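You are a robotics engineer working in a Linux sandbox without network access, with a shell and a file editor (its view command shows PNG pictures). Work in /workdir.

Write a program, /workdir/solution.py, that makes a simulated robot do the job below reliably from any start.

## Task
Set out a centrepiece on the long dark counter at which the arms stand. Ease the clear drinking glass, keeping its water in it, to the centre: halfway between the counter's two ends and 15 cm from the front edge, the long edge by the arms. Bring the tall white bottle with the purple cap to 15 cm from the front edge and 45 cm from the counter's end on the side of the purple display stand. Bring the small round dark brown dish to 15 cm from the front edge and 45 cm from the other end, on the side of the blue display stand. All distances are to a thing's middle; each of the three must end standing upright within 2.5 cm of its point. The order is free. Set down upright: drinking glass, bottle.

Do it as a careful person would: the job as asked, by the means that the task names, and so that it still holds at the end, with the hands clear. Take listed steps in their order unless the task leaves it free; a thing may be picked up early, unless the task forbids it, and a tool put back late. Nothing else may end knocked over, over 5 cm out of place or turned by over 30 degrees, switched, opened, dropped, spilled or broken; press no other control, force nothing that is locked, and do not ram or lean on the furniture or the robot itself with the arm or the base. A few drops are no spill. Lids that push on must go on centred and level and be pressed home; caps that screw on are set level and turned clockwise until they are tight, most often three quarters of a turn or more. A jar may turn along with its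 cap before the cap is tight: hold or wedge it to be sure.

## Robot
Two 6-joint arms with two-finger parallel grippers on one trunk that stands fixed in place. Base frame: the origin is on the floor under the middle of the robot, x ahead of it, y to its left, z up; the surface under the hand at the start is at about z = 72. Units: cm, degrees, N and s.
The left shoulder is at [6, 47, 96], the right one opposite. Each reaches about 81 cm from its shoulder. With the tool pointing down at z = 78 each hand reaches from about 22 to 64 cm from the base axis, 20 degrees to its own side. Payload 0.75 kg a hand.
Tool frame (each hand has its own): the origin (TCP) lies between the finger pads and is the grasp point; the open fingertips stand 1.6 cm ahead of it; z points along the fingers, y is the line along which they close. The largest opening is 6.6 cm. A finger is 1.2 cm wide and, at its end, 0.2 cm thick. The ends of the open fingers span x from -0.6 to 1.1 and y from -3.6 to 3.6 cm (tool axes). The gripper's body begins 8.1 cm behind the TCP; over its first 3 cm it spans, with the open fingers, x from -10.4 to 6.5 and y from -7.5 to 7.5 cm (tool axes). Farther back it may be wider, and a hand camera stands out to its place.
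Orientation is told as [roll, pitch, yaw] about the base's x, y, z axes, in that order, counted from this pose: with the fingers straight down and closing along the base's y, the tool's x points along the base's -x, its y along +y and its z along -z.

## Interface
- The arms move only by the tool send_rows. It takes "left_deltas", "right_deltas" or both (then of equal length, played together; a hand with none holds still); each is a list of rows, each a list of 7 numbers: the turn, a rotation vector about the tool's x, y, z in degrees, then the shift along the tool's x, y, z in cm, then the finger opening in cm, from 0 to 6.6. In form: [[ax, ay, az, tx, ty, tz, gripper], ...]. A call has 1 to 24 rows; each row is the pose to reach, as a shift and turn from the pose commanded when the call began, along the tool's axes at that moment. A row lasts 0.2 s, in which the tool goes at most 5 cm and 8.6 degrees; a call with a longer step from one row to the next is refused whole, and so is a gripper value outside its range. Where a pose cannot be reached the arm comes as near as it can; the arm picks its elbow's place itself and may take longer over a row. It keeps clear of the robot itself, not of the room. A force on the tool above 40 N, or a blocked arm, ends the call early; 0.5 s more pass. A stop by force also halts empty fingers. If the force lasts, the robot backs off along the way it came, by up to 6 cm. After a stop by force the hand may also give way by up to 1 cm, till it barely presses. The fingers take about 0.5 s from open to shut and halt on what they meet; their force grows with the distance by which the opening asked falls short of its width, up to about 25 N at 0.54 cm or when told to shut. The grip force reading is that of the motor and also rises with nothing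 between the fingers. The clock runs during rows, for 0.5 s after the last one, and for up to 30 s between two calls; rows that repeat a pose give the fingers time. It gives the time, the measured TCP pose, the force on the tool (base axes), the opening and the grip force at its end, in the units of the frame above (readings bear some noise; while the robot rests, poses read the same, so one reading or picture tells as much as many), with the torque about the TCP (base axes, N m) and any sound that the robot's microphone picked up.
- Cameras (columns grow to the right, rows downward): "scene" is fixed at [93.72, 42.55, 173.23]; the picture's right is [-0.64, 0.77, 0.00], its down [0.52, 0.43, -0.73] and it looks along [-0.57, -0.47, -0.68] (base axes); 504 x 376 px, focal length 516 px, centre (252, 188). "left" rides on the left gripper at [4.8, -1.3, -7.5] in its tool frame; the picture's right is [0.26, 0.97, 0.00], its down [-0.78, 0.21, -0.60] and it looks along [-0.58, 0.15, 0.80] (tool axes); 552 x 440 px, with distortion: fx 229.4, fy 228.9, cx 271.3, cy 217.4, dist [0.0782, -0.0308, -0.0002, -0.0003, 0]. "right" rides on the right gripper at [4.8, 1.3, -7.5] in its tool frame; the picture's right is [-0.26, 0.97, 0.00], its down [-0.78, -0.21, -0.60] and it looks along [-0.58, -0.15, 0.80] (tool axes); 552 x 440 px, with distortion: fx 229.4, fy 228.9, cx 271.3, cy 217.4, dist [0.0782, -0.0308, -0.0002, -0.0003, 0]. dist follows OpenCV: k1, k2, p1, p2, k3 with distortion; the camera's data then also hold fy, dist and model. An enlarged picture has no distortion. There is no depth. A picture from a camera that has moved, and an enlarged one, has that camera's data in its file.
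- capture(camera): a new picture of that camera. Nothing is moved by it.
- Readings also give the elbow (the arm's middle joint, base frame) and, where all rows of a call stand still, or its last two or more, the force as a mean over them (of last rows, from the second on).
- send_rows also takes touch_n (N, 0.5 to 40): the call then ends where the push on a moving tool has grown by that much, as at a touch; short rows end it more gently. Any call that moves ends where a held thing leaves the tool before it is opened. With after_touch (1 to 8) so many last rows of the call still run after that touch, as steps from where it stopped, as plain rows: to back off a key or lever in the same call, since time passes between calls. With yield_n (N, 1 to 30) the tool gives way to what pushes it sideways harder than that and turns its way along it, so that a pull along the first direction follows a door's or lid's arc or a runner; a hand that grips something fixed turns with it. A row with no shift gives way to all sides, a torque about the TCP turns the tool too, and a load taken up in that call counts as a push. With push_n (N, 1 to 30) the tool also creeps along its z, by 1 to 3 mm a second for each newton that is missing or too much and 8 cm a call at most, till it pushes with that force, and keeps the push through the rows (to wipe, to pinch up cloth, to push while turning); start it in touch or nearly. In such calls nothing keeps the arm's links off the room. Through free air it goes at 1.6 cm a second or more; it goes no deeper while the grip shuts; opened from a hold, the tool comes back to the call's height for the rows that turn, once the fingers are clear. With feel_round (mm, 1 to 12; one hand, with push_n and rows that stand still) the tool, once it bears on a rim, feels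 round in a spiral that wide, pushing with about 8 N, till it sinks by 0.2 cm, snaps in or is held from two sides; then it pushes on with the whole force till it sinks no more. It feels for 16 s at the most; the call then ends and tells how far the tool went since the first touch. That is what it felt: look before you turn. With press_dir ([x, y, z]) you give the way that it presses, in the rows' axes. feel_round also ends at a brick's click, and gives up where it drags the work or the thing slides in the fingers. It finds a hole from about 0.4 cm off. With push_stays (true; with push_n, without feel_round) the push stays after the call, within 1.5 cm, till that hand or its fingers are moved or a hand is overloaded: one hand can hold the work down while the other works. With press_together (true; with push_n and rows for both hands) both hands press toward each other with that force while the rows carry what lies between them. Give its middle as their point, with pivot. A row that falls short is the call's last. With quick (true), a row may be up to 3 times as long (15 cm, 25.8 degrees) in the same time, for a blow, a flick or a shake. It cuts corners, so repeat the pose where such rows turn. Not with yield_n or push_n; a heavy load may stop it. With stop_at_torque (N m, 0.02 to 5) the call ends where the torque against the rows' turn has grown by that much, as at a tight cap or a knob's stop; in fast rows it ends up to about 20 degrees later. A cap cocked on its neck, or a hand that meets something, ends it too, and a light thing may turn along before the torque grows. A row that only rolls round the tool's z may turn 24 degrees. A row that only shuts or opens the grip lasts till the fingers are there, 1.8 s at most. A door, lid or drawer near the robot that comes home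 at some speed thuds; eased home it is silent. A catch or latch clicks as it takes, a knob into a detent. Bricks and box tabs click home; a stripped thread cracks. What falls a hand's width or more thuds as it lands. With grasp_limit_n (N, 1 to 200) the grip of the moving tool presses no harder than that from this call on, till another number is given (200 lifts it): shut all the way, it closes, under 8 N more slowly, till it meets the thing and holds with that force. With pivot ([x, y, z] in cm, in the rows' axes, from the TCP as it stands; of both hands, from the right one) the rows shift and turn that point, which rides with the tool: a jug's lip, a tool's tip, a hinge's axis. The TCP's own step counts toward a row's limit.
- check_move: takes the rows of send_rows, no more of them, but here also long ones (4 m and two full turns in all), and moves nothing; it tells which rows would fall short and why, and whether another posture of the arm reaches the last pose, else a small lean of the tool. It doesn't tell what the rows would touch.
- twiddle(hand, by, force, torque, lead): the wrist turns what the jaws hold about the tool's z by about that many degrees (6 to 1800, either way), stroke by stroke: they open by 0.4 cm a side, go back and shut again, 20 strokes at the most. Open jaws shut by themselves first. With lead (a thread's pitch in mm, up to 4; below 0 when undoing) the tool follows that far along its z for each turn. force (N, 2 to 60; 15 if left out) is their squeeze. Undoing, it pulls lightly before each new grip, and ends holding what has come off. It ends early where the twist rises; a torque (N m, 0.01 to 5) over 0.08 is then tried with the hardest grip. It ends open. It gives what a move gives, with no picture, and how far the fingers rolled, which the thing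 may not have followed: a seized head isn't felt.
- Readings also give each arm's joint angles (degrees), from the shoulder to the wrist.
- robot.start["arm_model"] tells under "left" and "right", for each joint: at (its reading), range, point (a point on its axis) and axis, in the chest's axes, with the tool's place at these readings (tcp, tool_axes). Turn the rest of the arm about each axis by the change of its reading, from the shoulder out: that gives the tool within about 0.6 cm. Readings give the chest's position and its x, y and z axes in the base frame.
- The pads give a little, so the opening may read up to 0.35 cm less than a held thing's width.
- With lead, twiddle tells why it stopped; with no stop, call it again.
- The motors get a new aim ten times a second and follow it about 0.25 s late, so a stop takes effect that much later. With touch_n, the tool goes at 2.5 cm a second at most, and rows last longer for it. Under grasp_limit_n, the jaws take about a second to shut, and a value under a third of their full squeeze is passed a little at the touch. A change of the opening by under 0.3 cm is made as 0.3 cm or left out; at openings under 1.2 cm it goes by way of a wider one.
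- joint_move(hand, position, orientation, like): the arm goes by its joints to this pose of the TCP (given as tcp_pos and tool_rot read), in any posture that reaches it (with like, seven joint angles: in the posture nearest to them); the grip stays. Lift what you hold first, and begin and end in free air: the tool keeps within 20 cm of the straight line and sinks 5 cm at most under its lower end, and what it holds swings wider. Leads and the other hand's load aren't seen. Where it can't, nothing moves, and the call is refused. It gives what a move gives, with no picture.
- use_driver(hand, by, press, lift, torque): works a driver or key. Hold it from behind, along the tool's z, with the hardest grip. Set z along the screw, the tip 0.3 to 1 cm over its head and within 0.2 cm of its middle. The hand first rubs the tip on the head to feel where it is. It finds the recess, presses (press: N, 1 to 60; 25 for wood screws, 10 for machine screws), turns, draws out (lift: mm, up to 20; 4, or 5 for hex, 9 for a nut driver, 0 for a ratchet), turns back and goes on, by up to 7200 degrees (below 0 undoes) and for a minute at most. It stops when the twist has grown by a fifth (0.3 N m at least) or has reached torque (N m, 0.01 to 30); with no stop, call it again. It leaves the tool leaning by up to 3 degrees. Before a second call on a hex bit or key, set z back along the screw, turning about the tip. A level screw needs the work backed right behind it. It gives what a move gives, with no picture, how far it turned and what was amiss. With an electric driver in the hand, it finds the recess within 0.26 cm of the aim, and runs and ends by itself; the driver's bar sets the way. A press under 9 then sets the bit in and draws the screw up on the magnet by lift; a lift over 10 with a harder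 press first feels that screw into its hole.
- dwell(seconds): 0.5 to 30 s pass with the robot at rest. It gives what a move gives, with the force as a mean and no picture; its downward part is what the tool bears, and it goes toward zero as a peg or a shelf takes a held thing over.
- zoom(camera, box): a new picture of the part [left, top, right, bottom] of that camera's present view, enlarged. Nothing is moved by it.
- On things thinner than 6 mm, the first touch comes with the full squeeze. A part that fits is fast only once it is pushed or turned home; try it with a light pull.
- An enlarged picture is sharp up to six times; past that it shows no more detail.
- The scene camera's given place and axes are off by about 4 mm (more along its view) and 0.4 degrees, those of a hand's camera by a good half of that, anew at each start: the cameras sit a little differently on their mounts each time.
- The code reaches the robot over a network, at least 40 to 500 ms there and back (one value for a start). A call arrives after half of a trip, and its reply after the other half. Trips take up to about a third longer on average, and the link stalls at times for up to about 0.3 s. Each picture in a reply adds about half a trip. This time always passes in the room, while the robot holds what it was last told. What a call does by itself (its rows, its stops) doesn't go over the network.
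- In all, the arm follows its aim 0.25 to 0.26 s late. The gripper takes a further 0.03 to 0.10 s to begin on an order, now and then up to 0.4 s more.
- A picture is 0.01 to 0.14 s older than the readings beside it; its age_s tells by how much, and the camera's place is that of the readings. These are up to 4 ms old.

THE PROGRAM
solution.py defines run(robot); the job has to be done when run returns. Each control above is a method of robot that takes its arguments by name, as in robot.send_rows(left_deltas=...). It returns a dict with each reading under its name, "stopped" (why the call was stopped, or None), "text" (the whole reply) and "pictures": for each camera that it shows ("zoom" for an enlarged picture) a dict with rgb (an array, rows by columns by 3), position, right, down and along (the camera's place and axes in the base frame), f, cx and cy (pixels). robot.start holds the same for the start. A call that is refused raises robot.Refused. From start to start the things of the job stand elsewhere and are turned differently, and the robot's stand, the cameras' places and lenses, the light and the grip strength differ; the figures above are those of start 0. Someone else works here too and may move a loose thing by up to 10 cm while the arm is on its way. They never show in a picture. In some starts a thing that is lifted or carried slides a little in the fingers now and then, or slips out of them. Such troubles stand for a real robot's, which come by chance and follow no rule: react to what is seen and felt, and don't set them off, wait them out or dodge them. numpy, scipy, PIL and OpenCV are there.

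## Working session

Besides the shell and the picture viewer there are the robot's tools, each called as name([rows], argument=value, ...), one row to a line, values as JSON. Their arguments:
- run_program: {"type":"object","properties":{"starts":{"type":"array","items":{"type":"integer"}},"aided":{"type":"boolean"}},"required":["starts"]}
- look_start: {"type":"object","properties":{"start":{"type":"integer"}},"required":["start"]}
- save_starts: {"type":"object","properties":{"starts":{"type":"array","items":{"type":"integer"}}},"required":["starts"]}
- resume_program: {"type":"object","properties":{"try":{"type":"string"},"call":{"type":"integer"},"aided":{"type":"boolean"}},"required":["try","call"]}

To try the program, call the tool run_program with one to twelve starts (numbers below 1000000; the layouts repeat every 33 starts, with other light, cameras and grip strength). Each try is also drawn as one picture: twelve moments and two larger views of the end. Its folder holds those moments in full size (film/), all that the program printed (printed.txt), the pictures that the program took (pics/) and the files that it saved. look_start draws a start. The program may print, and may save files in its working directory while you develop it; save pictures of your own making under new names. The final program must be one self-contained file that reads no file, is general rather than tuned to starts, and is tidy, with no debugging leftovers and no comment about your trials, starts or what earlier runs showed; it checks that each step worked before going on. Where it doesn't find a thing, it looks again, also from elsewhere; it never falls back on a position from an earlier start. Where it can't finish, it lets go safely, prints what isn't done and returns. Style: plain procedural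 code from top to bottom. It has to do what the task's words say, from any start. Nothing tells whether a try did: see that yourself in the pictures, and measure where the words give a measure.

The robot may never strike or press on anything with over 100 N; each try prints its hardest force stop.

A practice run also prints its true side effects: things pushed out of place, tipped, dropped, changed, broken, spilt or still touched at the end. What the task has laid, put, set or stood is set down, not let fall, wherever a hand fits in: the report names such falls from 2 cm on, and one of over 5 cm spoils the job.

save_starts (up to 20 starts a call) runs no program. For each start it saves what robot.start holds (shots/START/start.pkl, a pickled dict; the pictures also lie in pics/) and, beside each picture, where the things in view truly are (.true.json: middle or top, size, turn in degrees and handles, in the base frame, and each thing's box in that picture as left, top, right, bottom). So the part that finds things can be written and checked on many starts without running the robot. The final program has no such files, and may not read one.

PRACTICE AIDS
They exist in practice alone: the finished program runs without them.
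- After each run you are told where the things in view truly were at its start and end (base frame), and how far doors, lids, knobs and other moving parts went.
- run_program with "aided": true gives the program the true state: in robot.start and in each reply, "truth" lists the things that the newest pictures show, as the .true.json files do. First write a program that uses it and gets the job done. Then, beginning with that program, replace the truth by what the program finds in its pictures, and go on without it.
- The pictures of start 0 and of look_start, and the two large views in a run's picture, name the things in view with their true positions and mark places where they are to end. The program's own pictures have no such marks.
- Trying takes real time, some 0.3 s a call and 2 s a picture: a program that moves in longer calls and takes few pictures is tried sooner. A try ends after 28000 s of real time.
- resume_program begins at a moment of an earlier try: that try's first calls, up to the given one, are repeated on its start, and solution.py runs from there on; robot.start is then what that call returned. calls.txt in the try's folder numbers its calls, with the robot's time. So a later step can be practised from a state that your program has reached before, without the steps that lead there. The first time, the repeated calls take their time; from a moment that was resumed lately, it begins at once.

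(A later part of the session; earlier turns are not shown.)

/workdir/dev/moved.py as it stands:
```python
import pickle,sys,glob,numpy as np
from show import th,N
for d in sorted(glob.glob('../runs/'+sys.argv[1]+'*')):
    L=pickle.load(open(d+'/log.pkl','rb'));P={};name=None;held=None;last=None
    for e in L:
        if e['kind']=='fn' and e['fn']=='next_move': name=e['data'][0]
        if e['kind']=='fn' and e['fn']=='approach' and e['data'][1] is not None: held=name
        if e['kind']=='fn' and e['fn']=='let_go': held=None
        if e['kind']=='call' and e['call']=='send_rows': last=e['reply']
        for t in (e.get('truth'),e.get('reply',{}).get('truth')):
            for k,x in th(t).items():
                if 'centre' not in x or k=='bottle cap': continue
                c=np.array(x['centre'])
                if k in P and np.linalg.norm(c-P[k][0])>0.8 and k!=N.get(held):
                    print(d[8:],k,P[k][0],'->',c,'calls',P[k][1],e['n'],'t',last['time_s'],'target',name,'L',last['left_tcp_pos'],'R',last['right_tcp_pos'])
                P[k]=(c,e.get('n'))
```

run_program(starts=[0,2,8,9,14,18], aided=true)

```text
start 0: the program ran to its end; ended at 238 s after 260 calls; force stops 0; side effects: none; picture: runs/008_start0/film.png
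truly, at the start (base frame, cm): drinking glass middle [34.0, -54.8, 78.2], turned -102.0 degrees; table top top [59.7, -10.0, 72.0], turned -90.0 degrees; lotion bottle middle [29.2, 1.9, 84.4], turned 170.0 degrees; small dish middle [35.8, -40.2, 73.6], turned 27.0 degrees; bottle cap middle [29.2, 1.9, 96.3], turned 170.0 degrees; sponge middle [53.0, -57.0, 73.6]; barcode scanner trigger middle [54.1, -67.5, 84.5], turned to -0.0 degrees (shut 0.0, open 12.0); barcode scanner middle [57.5, -67.5, 81.6], turned -90.0 degrees
truly, at the end (base frame, cm): drinking glass middle [40.1, -9.5, 78.2], turned -32.0 degrees; table top top [59.7, -10.0, 72.0], turned -90.0 degrees; lotion bottle middle [39.4, 6.8, 84.4], turned -177.0 degrees; small dish middle [39.6, -27.0, 73.6], turned 56.0 degrees
truly, parts that move: barcode scanner trigger turns from 0 (shut) to 12 (open) degrees: -0 at the start, -0 to -0 on the way, -0 at the end; ink pad lid turns from 0 (shut) to 178 (open) degrees: 178 at the start, 178 to 178 on the way, 178 at the end; back half of the highland journeys paperback turns from 0 (shut) to 178 (open) degrees: -0 at the start, -0 to -0 on the way, -0 at the end; back half of the hundred years paperback turns from 0 (shut) to 178 (open) degrees: -0 at the start, -0 to -0 on the way, -0 at the end; back half of the business basics paperback turns from 0 (shut) to 178 (open) degrees: -0 at the start, -0 to -0 on the way, -0 at the end; front half of the school diaries paperback turns from 0 (shut) to 178 (open) degrees: -0 at the start, -0 to -0 on the way, -0 at the end; back half of the writing handbook hardback turns from 0 (shut) to 178 (open) degrees: -0 at the start, -0 to -0 on the way, -0 at the end; back half of the world letters paperback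 turns from 0 (shut) to 178 (open) degrees: -0 at the start, -0 to -0 on the way, -0 at the end
The fingers did not get round the dish; looking again.
Done: the bottle is 0.4 cm from its point.
Done: the glass is 0.6 cm from its point.
Done: the dish is 0.1 cm from its point.

start 2: the program ran to its end; ended at 252 s after 266 calls; force stops 0; side effects: none; picture: runs/008_start2/film.png
truly, at the start (base frame, cm): drinking glass middle [36.6, -23.4, 78.2], turned -83.0 degrees; table top top [64.7, 0.0, 72.0], turned -90.0 degrees; lotion bottle middle [42.8, 43.6, 84.4], turned 169.0 degrees; small dish middle [44.0, -10.3, 73.6], turned 76.0 degrees; bottle cap middle [42.8, 43.6, 96.3], turned 169.0 degrees
truly, at the end (base frame, cm): drinking glass middle [45.0, 0.8, 78.2], turned -53.0 degrees; table top top [64.7, 0.0, 72.0], turned -90.0 degrees; lotion bottle middle [44.0, 17.0, 84.4], turned 136.0 degrees; small dish middle [44.3, -17.0, 73.6], turned 127.0 degrees; bottle cap middle [44.0, 17.0, 96.4], turned 136.0 degrees
truly, parts that move: barcode scanner trigger turns from 0 (shut) to 12 (open) degrees: -0 at the start, -0 to -0 on the way, -0 at the end; back half of the hundred years paperback turns from 0 (shut) to 178 (open) degrees: -0 at the start, -0 to -0 on the way, -0 at the end; back half of the business basics paperback turns from 0 (shut) to 178 (open) degrees: -0 at the start, -0 to -0 on the way, -0 at the end; back half of the highland journeys paperback turns from 0 (shut) to 178 (open) degrees: -0 at the start, -0 to -0 on the way, -0 at the end; back half of the writing handbook hardback turns from 0 (shut) to 178 (open) degrees: -0 at the start, -0 to -0 on the way, -0 at the end; back half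 of the world letters paperback turns from 0 (shut) to 178 (open) degrees: -0 at the start, -0 to -0 on the way, -0 at the end; front half of the old prose paperback turns from 0 (shut) to 178 (open) degrees: -0 at the start, -0 to -0 on the way, -0 at the end; front half of the school diaries paperback turns from 0 (shut) to 178 (open) degrees: -0 at the start, -0 to -0 on the way, -0 at the end
The hold gave way on the glass; looking again.
The hold gave way on the dish; looking again.
Done: the bottle is 0.8 cm from its point.
Done: the glass is 1.1 cm from its point.
Done: the dish is 0.2 cm from its point.

start 8: the program ran to its end; ended at 462 s after 572 calls; force stops 0; side effects: none; picture: runs/008_start8/film.png
truly, at the start (base frame, cm): drinking glass middle [33.1, -61.0, 78.2], turned -175.0 degrees; table top top [54.8, -5.0, 72.0], turned -90.0 degrees; lotion bottle middle [23.9, 15.9, 84.4], turned -114.0 degrees; small dish middle [31.8, -35.0, 73.6], turned 35.0 degrees; bottle cap middle [23.9, 15.9, 96.3], turned -114.0 degrees; barcode scanner middle [52.5, -62.5, 81.6], turned -90.0 degrees; sponge middle [48.0, -52.0, 73.6]
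truly, at the end (base frame, cm): drinking glass middle [34.9, -4.4, 78.2], turned -72.0 degrees; table top top [54.8, -5.0, 72.0], turned -90.0 degrees; lotion bottle middle [34.3, 11.6, 84.4], turned -105.0 degrees; small dish middle [34.4, -22.2, 73.6], turned 48.0 degrees; bottle cap middle [34.3, 11.6, 96.3], turned -105.0 degrees; barcode scanner trigger middle [49.1, -62.5, 84.5], turned to -0.0 degrees (shut 0.0, open 12.0); barcode scanner middle [52.5, -62.5, 81.6], turned -90.0 degrees
truly, parts that move: barcode scanner trigger turns from 0 (shut) to 12 (open) degrees: -0 at the start, -0 to -0 on the way, -0 at the end; ink pad lid turns from 0 (shut) to 178 (open) degrees: 178 at the start, 178 to 178 on the way, 178 at the end; back half of the hundred years paperback turns from 0 (shut) to 178 (open) degrees: -0 at the start, -0 to -0 on the way, -0 at the end; back half of the business basics paperback turns from 0 (shut) to 178 (open) degrees: -0 at the start, -0 to -0 on the way, -0 at the end; front half of the school diaries paperback turns from 0 (shut) to 178 (open) degrees: -0 at the start, -0 to -0 on the way, -0 at the end; back half of the writing handbook hardback turns from 0 (shut) to 178 (open) degrees: -0 at the start, -0 to -0 on the way, -0 at the end; back half of the highland journeys paperback turns from 0 (shut) to 178 (open) degrees: -0 at the start, -0 to -0 on the way, -0 at the end; back half of the world letters paperback turns from 0 (shut) to 178 (open) degrees: -0 at the start, -0 to -0 on the way, -0 at the end
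The fingers did not get round the dish; looking again.
The hold gave way on the glass; looking again.
The hold gave way on the glass; looking again.
The hold gave way on the glass; looking again.
The hold gave way on the glass; looking again.
The hold gave way on the glass; looking again.
The hold gave way on the glass; looking again.
The hold gave way on the glass; looking again.
Done: the bottle is 0.9 cm from its point.
Done: the glass is 0.6 cm from its point.
Done: the dish is 0.3 cm from its point.

start 9: the program ran to its end; ended at 325 s after 351 calls; force stops 0; side effects: none; picture: runs/008_start9/film.png
truly, at the start (base frame, cm): drinking glass middle [42.3, -41.6, 78.2], turned 16.0 degrees; table top top [54.7, -10.0, 72.0], turned -90.0 degrees; lotion bottle middle [23.6, 18.5, 84.4], turned 62.0 degrees; small dish middle [23.7, -40.0, 73.6], turned -19.0 degrees; bottle cap middle [23.6, 18.5, 96.3], turned 62.0 degrees; barcode scanner trigger middle [49.1, -67.5, 84.5], turned to -0.0 degrees (shut 0.0, open 12.0); sponge middle [48.0, -57.0, 73.6]; barcode scanner middle [52.5, -67.5, 81.6], turned -90.0 degrees; slip pad middle [49.8, 30.0, 72.4], turned 2.0 degrees
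truly, at the end (base frame, cm): drinking glass middle [34.1, -9.0, 78.2], turned 56.0 degrees; table top top [54.7, -10.0, 72.0], turned -90.0 degrees; lotion bottle middle [33.9, 7.6, 84.4], turned 66.0 degrees; small dish middle [34.7, -26.9, 73.6], turned -56.0 degrees; bottle cap middle [33.9, 7.6, 96.3], turned 66.0 degrees; barcode scanner trigger middle [49.1, -67.5, 84.5], turned to -0.0 degrees (shut 0.0, open 12.0)
truly, parts that move: barcode scanner trigger turns from 0 (shut) to 12 (open) degrees: -0 at the start, -0 to -0 on the way, -0 at the end; ink pad lid turns from 0 (shut) to 178 (open) degrees: 178 at the start, 178 to 178 on the way, 178 at the end; back half of the hundred years paperback turns from 0 (shut) to 178 (open) degrees: -0 at the start, -0 to -0 on the way, -0 at the end; back half of the business basics paperback turns from 0 (shut) to 178 (open) degrees: -0 at the start, -0 to -0 on the way, -0 at the end; front half of the school diaries paperback turns from 0 (shut) to 178 (open) degrees: -0 at the start, -0 to -0 on the way, -0 at the end; back half of the highland journeys paperback turns from 0 (shut) to 178 (open) degrees: -0 at the start, -0 to -0 on the way, -0 at the end
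The fingers did not get round the dish; looking again.
Done: the bottle is 1.3 cm from its point.
Done: the glass is 1.0 cm from its point.
Done: the dish is 0.4 cm from its point.

start 14: the program ran to its end; ended at 176 s after 219 calls; force stops 0; side effects: none; picture: runs/008_start14/film.png
truly, at the start (base frame, cm): drinking glass middle [62.8, -41.9, 78.2], turned -83.0 degrees; table top top [59.7, -10.0, 72.0], turned -90.0 degrees; lotion bottle middle [51.7, 10.4, 84.4], turned 150.0 degrees; small dish middle [50.8, -26.3, 73.6], turned 64.0 degrees; bottle cap middle [51.7, 10.4, 96.3], turned 150.0 degrees; sponge middle [53.0, -57.0, 73.6]; barcode scanner trigger middle [54.1, -67.5, 84.5], turned to -0.0 degrees (shut 0.0, open 12.0); barcode scanner middle [57.5, -67.5, 81.6], turned -90.0 degrees
truly, at the end (base frame, cm): drinking glass middle [39.5, -8.6, 78.2], turned -45.0 degrees; table top top [59.7, -10.0, 72.0], turned -90.0 degrees; lotion bottle middle [39.4, 6.9, 84.4], turned 139.0 degrees; small dish middle [39.5, -26.7, 73.6], turned 66.0 degrees
truly, parts that move: barcode scanner trigger turns from 0 (shut) to 12 (open) degrees: -0 at the start, -0 to -0 on the way, -0 at the end; ink pad lid turns from 0 (shut) to 178 (open) degrees: 178 at the start, 178 to 178 on the way, 178 at the end; back half of the business basics paperback turns from 0 (shut) to 178 (open) degrees: -0 at the start, -0 to -0 on the way, -0 at the end; back half of the hundred years paperback turns from 0 (shut) to 178 (open) degrees: -0 at the start, -0 to -0 on the way, -0 at the end; back half of the highland journeys paperback turns from 0 (shut) to 178 (open) degrees: -0 at the start, -0 to -0 on the way, -0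 at the end; back half of the writing handbook hardback turns from 0 (shut) to 178 (open) degrees: -0 at the start, -0 to -0 on the way, -0 at the end; front half of the school diaries paperback turns from 0 (shut) to 178 (open) degrees: -0 at the start, -0 to -0 on the way, -0 at the end; back half of the world letters paperback turns from 0 (shut) to 178 (open) degrees: -0 at the start, -0 to -0 on the way, -0 at the end
Done: the bottle is 1.1 cm from its point.
Done: the glass is 0.1 cm from its point.
Done: the dish is 0.2 cm from its point.

start 18: the program ran to its end; ended at 321 s after 354 calls; force stops 0; side effects: none; picture: runs/008_start18/film.png
truly, at the start (base frame, cm): drinking glass middle [37.1, -22.1, 78.2], turned -173.0 degrees; table top top [59.7, 0.0, 72.0], turned -90.0 degrees; lotion bottle middle [28.7, 27.4, 84.4], turned 78.0 degrees; small dish middle [30.0, -10.0, 73.6], turned -97.0 degrees; bottle cap middle [28.7, 27.4, 96.3], turned 78.0 degrees
truly, at the end (base frame, cm): drinking glass middle [39.4, -0.4, 78.2], turned -123.0 degrees; table top top [59.7, 0.0, 72.0], turned -90.0 degrees; lotion bottle middle [39.0, 17.5, 84.4], turned 96.0 degrees; small dish middle [38.9, -17.6, 73.6], turned -39.0 degrees; bottle cap middle [39.0, 17.5, 96.3], turned 96.0 degrees; barcode scanner trigger middle [54.1, -57.5, 84.5], turned to -0.0 degrees (shut 0.0, open 12.0); barcode scanner middle [57.5, -57.5, 81.6], turned -90.0 degrees
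truly, parts that move: barcode scanner trigger turns from 0 (shut) to 12 (open) degrees: -0 at the start, -0 to -0 on the way, -0 at the end; ink pad lid turns from 0 (shut) to 178 (open) degrees: 178 at the start, 178 to 178 on the way, 178 at the end; back half of the hundred years paperback turns from 0 (shut) to 178 (open) degrees: -0 at the start, -0 to -0 on the way, -0 at the end; back half of the business basics paperback turns from 0 (shut) to 178 (open) degrees: -0 at the start, -0 to -0 on the way, -0 at the end; front half of the school diaries paperback turns from 0 (shut) to 178 (open) degrees: -0 at the start, -0 to -0 on the way, -0 at the end; back half of the highland journeys paperback turns from 0 (shut) to 178 (open) degrees: -0 at the start, -0 to -0 on the way, -0 at the end; back half of the world letters paperback turns from 0 (shut) to 178 (open) degrees: -0 at the start, -0 to -0 on the way, -0 at the end
The hold gave way on the glass; looking again.
The hold gave way on the glass; looking again.
The hold gave way on the glass; looking again.
Done: the bottle is 0.5 cm from its point.
Done: the glass is 0.8 cm from its point.
Done: the dish is 0.7 cm from its point.
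```

```bash
cd /workdir/dev; python summ.py 008 | cut -c1-300; python moved.py 008 | cut -c1-200
```

```text
008_start0 b [ 0.4 -0.2] g [1.1 0.5] d [0.6 0. ] |bottle l+1 t25 s0/0 |glass r-1 t12 s0/0 |dish r-1 t8 s0/0 LOST@182 |dish r-1 t8 s0/0
008_start14 b [ 0.4 -0.1] g [0.5 1.4] d [0.5 0.3] |dish r+1 t8 s0/0 |glass r+1 t12 s10/10 |bottle l+1 t25 s0/0
008_start18 b [0.  0.5] g [ 0.4 -0.4] d [-0.1 -0.6] |glass r-1 t12 s-10/-10 SLIP@54 |glass r-1 t12 s-10/-10 SLIP@97 |glass r-1 t12 s-10/-10 SLIP@144 |glass r-1 t12 s-10/-10 |bottle l+1 t25 s-30/-10 MISSING@284 |dish r-1 t0 s-70/-10
008_start2 b [0. 0.] g [1.  0.8] d [0.3 0. ] |glass r+1 t24 s10/30 SLIP@49 |glass r+1 t24 s10/30 |bottle l+1 t25 s0/0 |dish r-1 t8 s-50/-10 SLIP@243
008_start8 b [ 0.3 -0.4] g [0.9 0.6] d [ 0.4 -0.2] |dish r-1 t8 s0/0 LOST@40 |dish r+1 t8 s-10/-10 |glass r-1 t12 s0/0 SLIP@140 |glass r-1 t12 s0/0 SLIP@187 |glass r-1 t12 s0/0 SLIP@232 |glass r-1 t12 s0/0 SLIP@285 |glass r-1 t12 s0/0 SLIP@332 |glass r-1 t12 s0/0 SLIP@389 |glass r-1 t12 s0/0 SLIP@43
008_start9 b [-0.1  0.6] g [0.1 1. ] d [0.7 0.1] |glass r+1 t12 s0/0 |bottle l+1 t25 s0/0 |bottle l+1 t25 s0/0 |bottle l+1 t25 s0/0 |dish r-1 t16 s70/10 LOST@267 |dish r-1 t8 s90/10
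008_start0 small dish [ 35.8 -40.2  73.6] -> [ 30.5 -40.2  73.6] calls 179 180 t 168.6 target dish L [26.49, 46.06, 116.28] R [35.13, -43.97, 79.66]
008_start8 small dish [ 31.8 -35.   73.6] -> [ 34.4 -40.6  73.6] calls 37 38 t 34.6 target dish L [26.66, 46.16, 116.22] R [32.65, -39.14, 79.65]
008_start8 small dish [ 34.3 -40.3  73.6] -> [ 35.1 -42.   73.6] calls 38 40 t 34.6 target dish L [26.66, 46.16, 116.22] R [32.65, -39.14, 79.65]
008_start9 small dish [ 23.7 -40.   73.6] -> [ 24.7 -48.7  73.6] calls 264 265 t 247.6 target dish L [26.52, 45.86, 116.57] R [27.96, -41.22, 79.56]
008_start9 small dish [ 24.7 -48.7  73.6] -> [ 24.4 -45.9  73.6] calls 265 265 t 247.6 target dish L [26.52, 45.86, 116.57] R [27.96, -41.22, 79.56]
008_start9 small dish [ 24.4 -45.9  73.6] -> [ 24.9 -49.7  73.6] calls 265 267 t 247.6 target dish L [26.52, 45.86, 116.57] R [27.96, -41.22, 79.56]
```

```bash
cd /workdir/dev; wc main.py; cat main.py
```

```text
  775  4953 38261 main.py
"""Set out a centrepiece: bottle, glass and dish in a row along the dark counter.

The hand cameras survey the counter. Its edges give the three goals and show how far each hand is
skewed from its readings. One thing at a time is then sighted from close by, gripped (the bottle by
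its cap, glass and dish by the rim), carried just above the counter and set down by touch. A new
survey checks every move. Units: cm, degrees, N; places are in the base frame.
"""
from itertools import permutations

import cv2
import numpy as np
from numpy.linalg import norm
from scipy.ndimage import map_coordinates
from scipy.optimize import least_squares
from scipy.sparse import coo_matrix
from scipy.sparse.csgraph import dijkstra
from scipy.spatial.transform import Rotation

# The job.
TOP = 72.0
FROM_FRONT, FROM_END = 15.0, 45.0
NEAR_ENOUGH, ALLOWED = 1.2, 2.5
MOST_TRIES = 10

# The things. radius, foot: widest radius and radius low down; ring: height and radius of the top edge;
# sure: least score of a find; grip: the TCP's height and distance from the middle; flare: slope of the
# wall that is pinched; held: finger gaps of a good hold; far: distance from which the hand takes aim.
THINGS = {
    'bottle': dict(radius=4.4, foot=4.4, ring=(97.1, 1.75), sure=0.4, grip=(96.0, 0.0), flare=0,
                   tilts=(15, 25, 35, 45), opening=6.6, held=(2.6, 4.2), far=12.0),
    'glass': dict(radius=4.6, foot=4.0, ring=(84.35, 4.4), sure=0.16, grip=(82.8, 3.95), flare=5,
                  tilts=(6, 12, 18, 24), opening=4.8, held=(0.12, 1.0), far=13.0),
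    'dish': dict(radius=3.4, foot=3.4, ring=(75.2, 3.15), sure=0.23, grip=(74.8, 3.0), flare=10,
                 tilts=(0, 8, 16, 24), opening=3.4, held=(0.12, 1.0), far=16.0),
}
WATER_RING = (80.6, 3.2)

# The robot.
SIDE = {'left': 1, 'right': -1}
SHOULDER = {hand: np.array([6.0, 47.0 * side, 96.0]) for hand, side in SIDE.items()}
TOOL_DOWN, UP = np.diag([-1.0, 1.0, -1.0]), np.array([0.0, 0.0, 1.0])
TOOL_LENGTH, LONGEST_REACH, OPEN = 20.0, 59.5, 6.6
SAG = np.array([0.0, 0.0, 0.35])
PLATE_FRONT, PLATE_TOP = 17.0, 84.0
TRAVEL_HEIGHT, LIFT, NEAR, STRIDE, EMPTY_GAP = 104.0, 2.0, 5.0, 3.0, 0.12
SWINGS = np.arange(-90, 91, 10)
FINGER = np.array([[-0.6, 0, 1.7], [1.2, 0, 1.7], [1.2, 0.4, 1.7], [-1.6, 0, -7], [2, 0, -3],
                   [2, 9, -3], [-1.6, 9, -7]])
HAND = np.array([[x, y, z] for x in np.linspace(-10.4, 6.5, 6) for y in np.linspace(-7.5, 7.5, 5)
                 for z in (-8.1, -14, -21)] + [[0, y * (1.2 - z / 3), z] for y in (-2, 2) for z in (0, -4)])

# Survey poses of the left hand (x, y, z, heading, tilt); the right hand mirrors them.
PARK = (27, 46, 116, 0, 0)
EDGE_POSES = [(32, 30, 107, 45, 0), (38, 42, 108, 90, 0), (38, 24, 106, 90, 0), (32, 28, 107, 0, 0), (38, 25, 108, -90, 25)]
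THING_POSES = [(32, 38, 116, -60, 5), (27, 20, 117, 0, 0), (42, 22, 112, 0, 8), (42, 46, 114, 0, 5), PARK]
SPARE_POSES = [(30, 46, 116, -90, 0), (34, 18, 114, -30, 5), (46, 34, 110, 0, 20), (34, 26, 112, 60, 0), PARK]

# The counter's front, back, left and right edge: outward normals and the bands searched for them.
OUTWARD = np.array([[-1.0, 0], [1, 0], [0, 1], [0, -1]])
EDGE_MIDDLE, EDGE_SLACK = np.array([-24.0, 55, 62, 62]), np.array([8.0, 8, 14, 14])

# Planning costs.
EXTRA_MOVE, IMPOSSIBLE = 15.0, 1000.0


# ---------------------------------------------------------------- poses and moves

def about_z(degrees):
    return Rotation.from_euler('z', degrees, degrees=True).as_matrix()


def tool_axes(heading, tilt, lean=0):
    """Tool axes with the fingers tilted from straight down toward the heading, and leaning to its left."""
    angles = np.stack(np.broadcast_arrays(heading, lean, -np.asarray(tilt)), -1)
    return Rotation.from_euler('ZXY', angles.reshape(-1, 3), degrees=True).as_matrix().reshape(*angles.shape, 3) @ TOOL_DOWN


def bearing(hand, point):
    """Direction of a point as seen from the hand's shoulder."""
    return np.degrees(np.arctan2(point[1] - SHOULDER[hand][1], point[0] - SHOULDER[hand][0]))


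def read_pose(job, hand):
    reading = job['reading']
    turn = Rotation.from_euler('xyz', reading[hand + '_tool_rot'], degrees=True).as_matrix()
    return np.array(reading[hand + '_tcp_pos']), turn @ TOOL_DOWN


def arm_axes(hand, tcp, axes):
    """Axes that swing with the arm; a hand's skew is nearly constant in them."""
    return about_z(bearing(hand, tcp - TOOL_LENGTH * axes[:, 2]))


def skew(job, hand, tcp, axes):
    """Rotation that takes the hand as it is read to the hand as it is."""
    return Rotation.from_rotvec(arm_axes(hand, tcp, axes) @ job['skew'][hand], degrees=True).as_matrix()


def true_pose(job, hand):
    tcp, axes = read_pose(job, hand)
    return tcp, skew(job, hand, tcp, axes) @ axes


def step_to(job, hand, tcp, axes):
    """Turn and shift, in the tool's present axes, that bring the hand to a true pose."""
    now, now_axes = read_pose(job, hand)
    turn = Rotation.from_matrix(now_axes.T @ skew(job, hand, tcp, axes).T @ axes)
    return np.r_[turn.as_rotvec(degrees=True), now_axes.T @ (tcp - now)]


def send(job, steps, count, **options):
    """Play each hand's step in equal rows. True unless the robot stopped early."""
    rows = {hand + '_deltas': [(step * k / count).tolist() + [job['opening'][hand]] for k in range(1, count + 1)]
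            for hand, step in steps.items()}
    job['reading'] = job['robot'].send_rows(**rows, **options)
    if job['reading']['stopped']:
        print('A move was stopped:', job['reading']['stopped'])
    return not job['reading']['stopped']


def move(job, poses, pace=4.0):
    """Take hands straight to poses {hand: (tcp, axes)}, by about pace cm a row."""
    steps = {hand: step_to(job, hand, *pose) for hand, pose in poses.items()}
    count = max(max(norm(step[:3]) / min(8.0, 2.5 * pace), norm(step[3:]) / pace) for step in steps.values())
    return send(job, steps, int(np.clip(np.ceil(count), 2, 24)))


def set_fingers(job, hand, opening):
    job['opening'][hand] = opening
    send(job, {hand: np.zeros(6)}, 2)


def rise(job, hand):
    """Bring the hand straight up to where it clears everything on the counter."""
    tcp, axes = true_pose(job, hand)
    if tcp[2] < TRAVEL_HEIGHT - 1:
        move(job, {hand: (np.r_[tcp[:2], TRAVEL_HEIGHT], axes)})


def survey_pose(hand, pose):
    x, y, z, heading, tilt = pose
    return np.array([x, y * SIDE[hand], z], float), tool_axes(heading * SIDE[hand], tilt)


# ---------------------------------------------------------------- pictures

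def project(view, points):
    seen = (points - view['place']) @ view['axes'].T @ view['lens'].T
    return seen[..., :2] / np.maximum(seen[..., 2:], 1e-3)


def rays(view, pixels):
    ways = np.concatenate([pixels, np.ones_like(pixels[..., :1])], -1) @ np.linalg.inv(view['lens']).T @ view['axes']
    return ways / norm(ways, axis=-1, keepdims=True)


def on_counter(view, pixels):
    ways = rays(view, pixels)
    return (view['place'] + ways * (TOP - view['place'][2]) / np.minimum(ways[..., 2:], -1e-3))[..., :2]


def look(job, camera):
    """Take a picture; give it undistorted, with its camera's data and the fingers masked out."""
    picture = job['robot'].capture(camera=camera)['pictures'][camera]
    lens = np.array([[picture['f'], 0, picture['cx']], [0, picture.get('fy', picture['f']), picture['cy']], [0, 0, 1]])
    distortion = np.array(picture.get('dist', np.zeros(5)), float)
    rgb = cv2.undistort(picture['rgb'], lens, distortion)
    usable = cv2.undistort(np.ones(rgb.shape[:2], np.uint8), lens, distortion)
    view = dict(camera=camera, lens=lens, place=np.array(picture['position']),
                axes=np.array([picture['right'], picture['down'], picture['along']]),
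                gray=np.log(rgb.mean(2, dtype=np.float32) + 12),
                hsv=cv2.cvtColor(cv2.GaussianBlur(rgb.astype(np.float32) / 255, (0, 0), 1), cv2.COLOR_RGB2HSV))
    if camera in SIDE:
        tcp, axes = view['hand'] = read_pose(job, camera)
        for side in (1, -1):
            finger = (FINGER + [0, job['reading'][camera + '_finger_gap'] / 2, 0]) * [1, side, 1]
            cv2.fillConvexPoly(usable, cv2.convexHull(project(view, tcp + finger @ axes.T).astype(np.int32)), 0)
    view['usable'] = cv2.erode(usable, np.ones((9, 9), np.uint8), borderValue=0).astype(np.float32)
    return view


def corrected(job, view, sag=SAG):
    """The view with its camera where the hand's skew and sag truly put it."""
    if view['camera'] not in SIDE:
        return view
    tcp, axes = view['hand']
    turn = skew(job, view['camera'], tcp, axes)
    return dict(view, place=tcp - sag + turn @ (view['place'] - tcp), axes=view['axes'] @ turn.T)


def survey(job, poses):
    """Take both hands through mirrored poses; give their pictures."""
    views = []
    job['opening'] = dict.fromkeys(SIDE, OPEN)
    for pose in poses:
        move(job, {hand: survey_pose(hand, pose) for hand in SIDE})
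        views += [look(job, hand) for hand in SIDE]
    return views


def from_above(view, image, grid, z):
    """The image laid on a level plane; grid is (corner, shape, cell size), rows along x."""
    corner, shape, cell = grid
    origin = np.r_[corner, z] - view['place']
    warp = view['lens'] @ view['axes'] @ np.c_[[0, cell, 0], [cell, 0, 0], origin]
    plan = cv2.warpPerspective(image, warp, tuple(shape[::-1]), flags=cv2.INTER_LINEAR | cv2.WARP_INVERSE_MAP)
    rows, columns = np.ogrid[:shape[0], :shape[1]]
    plan[warp[2, 0] * columns + warp[2, 1] * rows + warp[2, 2] < 1] = 0
    return plan


def cells(grid):
    corner, shape, cell = grid
    return corner + cell * np.indices(shape).transpose(1, 2, 0)


def grid_between(low, high, cell):
    return np.asarray(low, float), tuple(int(n) for n in np.ceil(np.subtract(high, low) / cell) + 1), cell


def ramp(value, zero, one):
    return np.clip((value - zero) / (one - zero), 0, 1)


def coloured(view, hue, spread):
    """How much each pixel shows a clear colour near this hue."""
    hues, saturation, value = cv2.split(view['hsv'])
    return ramp(np.abs(hues - hue), spread + 10, spread) * ramp(saturation, 0.14, 0.22) * ramp(value, 0.15, 0.25)


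def counter_tone(view):
    """Brightness of the dark top in this view."""
    grid = grid_between((30, -40), (48, 40), 2.0)
    seen = from_above(view, view['usable'], grid, TOP) > 0.99
    return np.median(from_above(view, view['gray'], grid, TOP)[seen]) if seen.any() else np.median(view['gray'])


# ---------------------------------------------------------------- the counter

def edge_points(view):
    """Pixels, with their outward normals, where the plain dark top gives way to something brighter."""
    gray = cv2.GaussianBlur(view['gray'], (0, 0), 1.0)
    slope = np.dstack(np.gradient(gray)[::-1])
    steepness = norm(slope, axis=2)
    rows, columns = np.nonzero((steepness > 0.025) & (view['usable'] > 0))
    pixels, normals = np.c_[columns, rows].astype(float), slope[rows, columns] / steepness[rows, columns, None]
    before, here, after, *inside, outside = [
        map_coordinates(image, (pixels + k * normals).T[::-1], order=1, mode='nearest')
        for image, offsets in ((steepness, (-1, 0, 1)), (gray, (-4, -6, -8, -10, -12, 4))) for k in offsets]
    keep = ((here > before) & (here >= after) & (np.ptp(inside, axis=0) < np.minimum(0.2, 3 * here))
            & (np.abs(np.mean(inside, 0) - counter_tone(view)) < 0.5) & (outside > np.max(inside, 0) + 0.1))
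    pixels += normals * (0.5 * (before - after) / np.minimum(before - 2 * here + after, -1e-9))[:, None]
    return pixels[keep], normals[keep]


def straight_runs(pixels, normals):
    """Up to three straight lines among edge pixels, each as (two pixels on it, pixel count)."""
    runs = []
    while len(pixels) >= 25 and len(runs) < 3:
        agree = (np.abs(normals @ pixels.T - (normals * pixels).sum(1)[:, None]) < 2) & (normals @ normals.T > 0.95)
        members = agree[agree.sum(1).argmax()]
        for _ in range(4):
            if members.sum() < 3:
                return runs
            middle = pixels[members].mean(0)
            along, across = np.linalg.svd(pixels[members] - middle, full_matrices=False)[2]
            off = np.abs((pixels - middle) @ across)
            members = (off < 1) & (np.abs(normals @ across) > 0.9)
        if members.sum() < 25:
            break
        spread = np.std(pixels[members] @ along)
        runs.append((middle + np.outer([-spread, spread], along), members.sum()))
        pixels, normals = pixels[off > 2.5], normals[off > 2.5]
    return runs


def edge_lines(view):
    """Lines in the view that may be the counter's edges, each as (edge, two pixels, pixel count)."""
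    pixels, normals = edge_points(view)
    places = on_counter(view, pixels)
    along = on_counter(view, pixels + 0.5 * normals @ [[0, 1], [-1, 0]]) - places
    along /= norm(along, axis=1, keepdims=True)
    out = on_counter(view, pixels + 0.5 * normals) - places
    out -= along * (out * along).sum(1, keepdims=True)
    distance, height = norm(places - view['place'][:2], axis=1), view['place'][2] - TOP
    slack = EDGE_SLACK + 0.1 * (distance[:, None] ** 2 + height ** 2) / height
    beyond = places @ OUTWARD.T - EDGE_MIDDLE
    fits = ((np.abs(along @ OUTWARD.T) < 0.35) & (out @ OUTWARD.T > 0) & (beyond > -slack)
            & ((beyond < slack).all(1) & (distance < 75))[:, None])
    return [(edge, *run) for edge in range(4) for run in straight_runs(pixels[fits[:, edge]], normals[fits[:, edge]])]


def measure_counter(job, views):
    """Fit the counter's edges and the hands' skews together. True if every edge that counts is well seen."""
    lines = [(index, *line) for index, view in enumerate(views) for line in edge_lines(view)]
    if {line[1] for line in lines} != {0, 1, 2, 3}:
        return False
    source, edge, pixels, count = map(np.array, zip(*lines))
    ways = np.array([rays(views[index], two) for index, two in zip(source, pixels)])
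    pivot = np.array([view['hand'][0] for view in views])
    lever = np.array([view['place'] for view in views]) - pivot
    swing = np.array([arm_axes(view['camera'], *view['hand']) for view in views])
    arm = [list(SIDE).index(view['camera']) for view in views]

    # Unknowns: four edge distances, the counter's turn, two skews, a small turn and shift of each view.
    def pixel_errors(unknown):
        own = unknown[11:].reshape(-1, 6)
        skews = np.einsum('vij,vj->vi', swing, unknown[5:11].reshape(2, 3)[arm]) + own[:, :3]
        turns = Rotation.from_rotvec(skews, degrees=True).as_matrix()
        eyes = pivot - SAG + np.einsum('vij,vj->vi', turns, lever) + own[:, 3:]
        out = (OUTWARD @ about_z(unknown[4])[:, :2].T)[edge]
        planes = np.cross(out * unknown[edge, None] + [0, 0, TOP] - eyes[source], np.cross(out, [0, 0, 1]))
        planes /= norm(planes, axis=1, keepdims=True)
        return views[0]['lens'][0, 0] * np.einsum('li,lij,lpj->lp', planes, turns[source], ways)
< truncated lines 317-474 >
...   score = cv2.GaussianBlur(total / (sum(weights) + 1), (0, 0), 2)
        for place in found.values():
            score[norm(places - place, axis=2) < 5.5] = 0
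        best = np.unravel_index(score.argmax(), score.shape)
        if score[best] > thing['sure']:
            found[name] = places[best]
    return found


def locate_things(job, views):
    """Find the things in the views and the scene picture; where one is missing, look again from elsewhere."""
    views = [corrected(job, view) for view in views + [look(job, 'scene')]]
    job['seen'] = find_things(job, views)
    if len(job['seen']) < len(THINGS):
        job['seen'] = find_things(job, views + [corrected(job, view) for view in survey(job, SPARE_POSES)])
    job['places'].update(job['seen'])


def sight(job, hand, name, guess, span):
    """Middle of the thing's top edge from one close picture, or None if it isn't near the guess."""
    heights = np.arange(-1, 1.1, 0.2) if name == 'bottle' else (0,)
    score, middle = fit_ring(corrected(job, look(job, hand), 0), name, guess, span, heights)
    return middle if score > 0.22 else None


def edge_pattern(view):
    """Direction of the edges at each pixel, whichever side of them is brighter."""
    return np.dstack(edge_directions(view['gray'], 1.0, 2.0, 0.02))


def mark_hold(job, name, hand, middle):
    """Note the finger gap and how the gripped top edge looks to the hand's camera."""
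    view = corrected(job, look(job, hand), 0)
    ring = project(view, middle + THINGS[name]['ring'][1] * about_z(np.arange(0, 360, 6))[..., 0])
    band = cv2.polylines(np.zeros_like(view['gray']), [ring.astype(np.int32)], True, 1, 61) * view['usable']
    return job['reading'][hand + '_finger_gap'], edge_pattern(view) * band[..., None]


def still_held(job, hand, mark):
    """Whether the thing sits in the fingers as it did. A slide shows as a shift up the picture."""
    gap, pattern = mark
    padded = np.pad(edge_pattern(look(job, hand)), ((50, 50), (3, 3), (0, 0)))
    match = cv2.matchTemplate(padded, pattern, cv2.TM_CCORR).max(1) / (pattern ** 2).sum()
    return abs(job['reading'][hand + '_finger_gap'] - gap) < 0.2 and abs(match.argmax() - 50) < 12 and match.max() > 0.3


# ---------------------------------------------------------------- planning

def hold_pose(name, hand, place, side, tilt, swing):
    """Pose that holds the thing at a place, on its left (1) or right (-1) side, swung from the arm's direction."""
    height, out = THINGS[name]['grip']
    heading = np.radians(bearing(hand, place) + swing)
    tcp = np.broadcast_arrays(place[0] - side * out * np.sin(heading), place[1] + side * out * np.cos(heading), height)
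    return np.stack(tcp, -1), tool_axes(np.degrees(heading), tilt, -side * THINGS[name]['flare'])


def hold_costs(name, hand, place, others):
    """How cramped or strained each hold of the thing at a place is, by side, tilt and swing."""
    thing = THINGS[name]
    side, tilt, swing = np.meshgrid((1, -1), thing['tilts'], SWINGS, indexing='ij')
    tcp, axes = hold_pose(name, hand, place, side, tilt, swing)
    body = tcp[..., None, :] + HAND @ axes.swapaxes(-1, -2)
    room = np.maximum(body[..., 0] - PLATE_FRONT, body[..., 2] - PLATE_TOP).min(-1) + 1
    for other, at in others.items():
        beside = np.hypot(body[..., 0] - at[0], body[..., 1] - at[1]) - THINGS[other]['radius']
        room = np.minimum(room, np.maximum(beside, body[..., 2] - THINGS[other]['ring'][0]).min(-1))
    wrists = np.array([tcp - (TOOL_LENGTH + back) * axes[..., 2] - SHOULDER[hand] for back in (0, thing['far'])])
    reach, reach_out = norm(wrists, axis=-1).max(0), norm(wrists[..., :2], axis=-1).min(0)
    cost = (np.maximum(5 - room, 0) ** 2 + (np.maximum(reach - 53, 0) / 2) ** 2 + (np.maximum(18 - reach_out, 0) / 3) ** 2
            + (swing / 60) ** 2 + ((tilt - thing['tilts'][1]) / 15) ** 2)
    return cost + IMPOSSIBLE * ((room < 1.2) | (reach > LONGEST_REACH))


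def rank_holds(name, path, others):
    """Ways to hold the thing along a path, best first: (cost, hand, side, tilt, first and last swing)."""
    first, last = np.indices((len(SWINGS),) * 2)
    swings = np.rint(np.linspace(first, last, len(path), axis=-1)).astype(int)
    holds = []
    for hand in SIDE:
        costs = np.stack([hold_costs(name, hand, place, others) for place in path], -1)[..., swings, range(len(path))]
        costs = costs[..., 0] + costs[..., -1] + costs.max(-1) + 0.05 * np.abs(last - first)
        for side, tilt in np.ndindex(costs.shape[:2]):
            ends = np.unravel_index(costs[side, tilt].argmin(), first.shape)
            holds.append((costs[side, tilt][ends], hand, (1, -1)[side], THINGS[name]['tilts'][tilt], SWINGS[list(ends)]))
    return sorted(holds, key=lambda hold: hold[0])


def spaced(points, stride):
    """The line through the points, cut into equal steps of at most one stride."""
    covered = np.r_[0, norm(np.diff(points, axis=0), axis=1).cumsum()]
    marks = np.linspace(0, covered[-1], int(covered[-1] / stride) + 2)
    return np.c_[np.interp(marks, covered, points[:, 0]), np.interp(marks, covered, points[:, 1])]


def find_path(job, name, start, target, others):
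    """The way round the other things, over the dark top where it can be, and its cost beyond a free straight line."""
    grid = counter_grid(job, 1.0)
    places, foot = cells(grid), THINGS[name]['foot']
    inside = inside_edges(job, places) - foot
    cost = (1 + 0.3 * ramp(inside[..., 1], 2, -2) + 20 * ramp(inside[..., [0, 2, 3]].min(-1), 3, -1) ** 2
            + 50 * ramp(job['clutter'] - foot, 5, -1) ** 2)
    for other, at in others.items():
        gap = norm(places - at, axis=-1) - foot - THINGS[other]['foot']
        taller = THINGS[other]['ring'][0] > THINGS[name]['ring'][0]
        cost += 100 * ramp(gap, 4, 0) ** 2 + 2 * ramp(gap, 15 if taller else 7, 0) ** 2
    index, cost, places = np.arange(cost.size).reshape(cost.shape), cost.ravel(), places.reshape(-1, 2)
    hops = np.dot([(0, 1), (1, 0), (1, 1), (1, -1), (1, 2), (1, -2), (2, 1), (2, -1)], [index.shape[1], 1])
    tails = np.tile(index[:-2, 2:-2].ravel(), len(hops))
    heads = tails + np.repeat(hops, len(tails) // len(hops))
    lengths = norm(places[heads] - places[tails], axis=1) * (cost[heads] + cost[tails]) / 2
    node, end = [norm(places - point, axis=1).argmin() for point in (start, target)]
    remaining, onward = dijkstra(coo_matrix((lengths, (tails, heads)), (cost.size,) * 2), False, end, True)
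    extra, points = remaining[node] - norm(target - start), [start]
    while onward[node] >= 0 and onward[node] != end:
        node = onward[node]
        points.append(places[node])
    return np.array(points + [target]), extra


def plan_move(job, places, name, target):
    """Cost, path and ranked holds for taking one thing to a target while the things stand at these places."""
    others = {other: at for other, at in places.items() if other != name}
    path, extra = find_path(job, name, places[name], target, others)
    holds = rank_holds(name, spaced(path, 2 * STRIDE), others)
    taken = any(norm(target - at) < THINGS[name]['foot'] + THINGS[other]['foot'] + 1.5 for other, at in others.items())
    return holds[0][0] + 0.15 * extra + IMPOSSIBLE * taken, spaced(path, STRIDE), holds


def sequence_cost(job, moves):
    """Cost of making the moves (name, target) one after the other; early trouble weighs most."""
    places, total = job['places'], 0
    for done, (name, target) in enumerate(moves):
        total += plan_move(job, places, name, target)[0] * (1 - 0.02 * done)
        places = {**places, name: target}
    return total


def next_move(job, names):
    """The thing to move next and where to: its goal, or a spare spot if the things are in each other's way."""
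    orders = list(permutations([(name, job['goals'][name]) for name in names]))
    plans = [(sequence_cost(job, order), order[0]) for order in orders]
    if min(cost for cost, _ in plans) > 2 * EXTRA_MOVE:
        for order in orders:
            name = order[-1][0]
            for spot in job['places'][name] + 12 * about_z(np.arange(0, 360, 45))[:, :2, 0]:
                if inside_edges(job, spot).min() > 7:
                    plans.append((sequence_cost(job, ((name, spot),) + order) + EXTRA_MOVE, (name, spot)))
    return min(plans, key=lambda plan: plan[0])[1]


def backed(pose, distance):
    tcp, axes = pose
    return tcp - distance * axes[:, 2], axes


def shifted(pose, shift):
    return pose[0] + shift, pose[1]


def overhead(pose):
    return shifted(pose, UP * max(TRAVEL_HEIGHT - pose[0][2], 0))


def choose_hold(job, name, target):
    """The hand and its poses along the way, for the best hold that the robot confirms; None if there is none."""
    thing = THINGS[name]
    total, path, holds = plan_move(job, job['places'], name, target)
    for cost, hand, side, tilt, ends in holds[:8]:
        if max(total, cost) >= IMPOSSIBLE:
            break
        swings = np.linspace(*ends, len(path))
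        poses = [hold_pose(name, hand, place, side, tilt, swing) for place, swing in zip(path, swings)]
        far = backed(poses[0], thing['far'])
        route = [overhead(far), far] + poses[:-1:len(poses) // 8 + 1] + [poses[-1], overhead(poses[-1])]
        rows = [step_to(job, hand, *pose).tolist() + [thing['opening']] for pose in route]
        if 'row' not in str(job['robot'].check_move(**{hand + '_deltas': rows}).get(hand + ' hand would fall short')):
            return hand, poses
    return None


# ---------------------------------------------------------------- handling

def approach(job, name, hand, pose):
    """Bring the open fingers round the thing by sight. Give the middle of its top edge, or None if that fails."""
    thing = THINGS[name]
    planned = np.r_[job['places'][name], thing['ring'][0]]
    job['opening'][hand] = thing['opening']
    far = backed(pose, thing['far'])
    if not (move(job, {hand: overhead(far)}) and move(job, {hand: far}, 3)):
        return None
    middle = sight(job, hand, name, planned, 3.5)
    if middle is None or not move(job, {hand: backed(shifted(pose, middle - planned), NEAR)}, 1.5):
        return None
    closer = sight(job, hand, name, middle, 2.5)
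    if closer is None or norm(closer - middle) > 1.5:
        return None
    middle = (middle + closer) / 2
    for back, pace in ((2, 1.0), (0, 0.7)):
        stage = backed(shifted(pose, middle - planned), back)
        if not move(job, {hand: stage}, pace) or true_pose(job, hand)[0][2] > stage[0][2] + 1:
            return None
    between = sight(job, hand, name, middle, 2.5)
    return middle if between is not None and norm(between - middle) < 1.8 else None


def carry(job, name, hand, poses, middle):
    """Grip the thing, lift it a little and take it through the poses. False as soon as the hold is in doubt."""
    job['holds'][hand] = name
    set_fingers(job, hand, 0.0)
    least, most = THINGS[name]['held']
    if not least < job['reading'][hand + '_finger_gap'] < most:
        return False
    mark = mark_hold(job, name, hand, middle)
    start = true_pose(job, hand)[0], poses[0][1]
    level = start[0][2] - poses[0][0][2]
    lift = [shifted(start, UP * LIFT)] * 2
    travel = [shifted(pose, UP * (level + LIFT)) for pose in poses[1:]]
    lower = [shifted(poses[-1], UP * (level + height)) for height in (1.2, 0.6)]
    return all(move(job, {hand: pose}, 0.7) and still_held(job, hand, mark) for pose in lift + travel + lower)


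def let_go(job, hand):
    """Lower what the hand holds till the counter bears it, open the fingers and draw the hand clear."""
    name, job['holds'][hand] = job['holds'][hand], None
    if name:
        if job['reading'][hand + '_finger_gap'] > EMPTY_GAP:
            send(job, {hand: np.zeros(6)}, 20, push_n=4, press_dir=(-UP @ read_pose(job, hand)[1]).tolist())
        else:
            move(job, {hand: shifted(true_pose(job, hand), 2 * UP)}, 0.7)
        set_fingers(job, hand, THINGS[name]['opening'])
    pose = true_pose(job, hand)
    if pose[0][2] < TRAVEL_HEIGHT - 1:
        move(job, {hand: backed(pose, 7)}, 1.2)
        rise(job, hand)


def bring(job, name, hand, poses):
    """Take one thing along the poses and leave it standing. True if it got all the way."""
    middle = approach(job, name, hand, poses[0])
    arrived = middle is not None and carry(job, name, hand, poses, middle)
    let_go(job, hand)
    if not arrived:
        print(f"{'The fingers did not get round' if middle is None else 'The hold gave way on'} the {name}; looking again.")
    return arrived


# ---------------------------------------------------------------- the job

def misses(job):
    return {name: place - job['goals'][name] for name, place in job['seen'].items()}


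def set_out(job):
    """Measure the counter, then move things and look again until all three stand at their goals."""
    for hand in SIDE:
        rise(job, hand)
    views = survey(job, EDGE_POSES + THING_POSES)
    if not measure_counter(job, views):
        views += survey(job, SPARE_POSES + EDGE_POSES + [PARK])
        if not measure_counter(job, views):
            print("The counter's edges were not found.")
            return
    locate_things(job, views)
    views = [corrected(job, view) for view in views]
    job['goals'], job['clutter'] = find_goals(job, views), find_clutter(job, views)

    tries, placings, drift = (dict.fromkeys(THINGS, 0) for _ in range(3))
    stuck = set()
    while True:
        names = [name for name, miss in misses(job).items() if name not in stuck and tries[name] < MOST_TRIES
                 and norm(miss) > min(NEAR_ENOUGH + 0.2 * placings[name], ALLOWED - 0.3)]
        if not names:
            return
        name, target = next_move(job, names)
        to_goal = target is job['goals'][name]
        hold = choose_hold(job, name, target - drift[name] * to_goal)
        if hold is None:
            stuck.add(name)
            continue
        stuck.clear()
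        tries[name] += 1
        arrived = bring(job, name, *hold)
        locate_things(job, survey(job, THING_POSES))
        if arrived and to_goal and name in job['seen']:
            placings[name] += 1
            if norm(misses(job)[name]) < 4:
                drift[name] = drift[name] + 0.7 * misses(job)[name]


def run(robot):
    job = dict(robot=robot, reading=robot.start, skew={hand: np.zeros(3) for hand in SIDE},
               opening=dict.fromkeys(SIDE, OPEN), holds=dict.fromkeys(SIDE), places={}, seen={}, goals={})
    try:
        set_out(job)
    except robot.Refused as refusal:
        print('The robot refused a call:', refusal)
        for hand in SIDE:
            let_go(job, hand)
    for name in THINGS:
        if name in job['seen'] and job['goals']:
            miss = norm(misses(job)[name])
            print(f"{'Done' if miss < ALLOWED else 'Not done'}: the {name} is {miss:.1f} cm from its point.")
        else:
            print(f'Not done: the {name} was not seen standing on the counter.')
```

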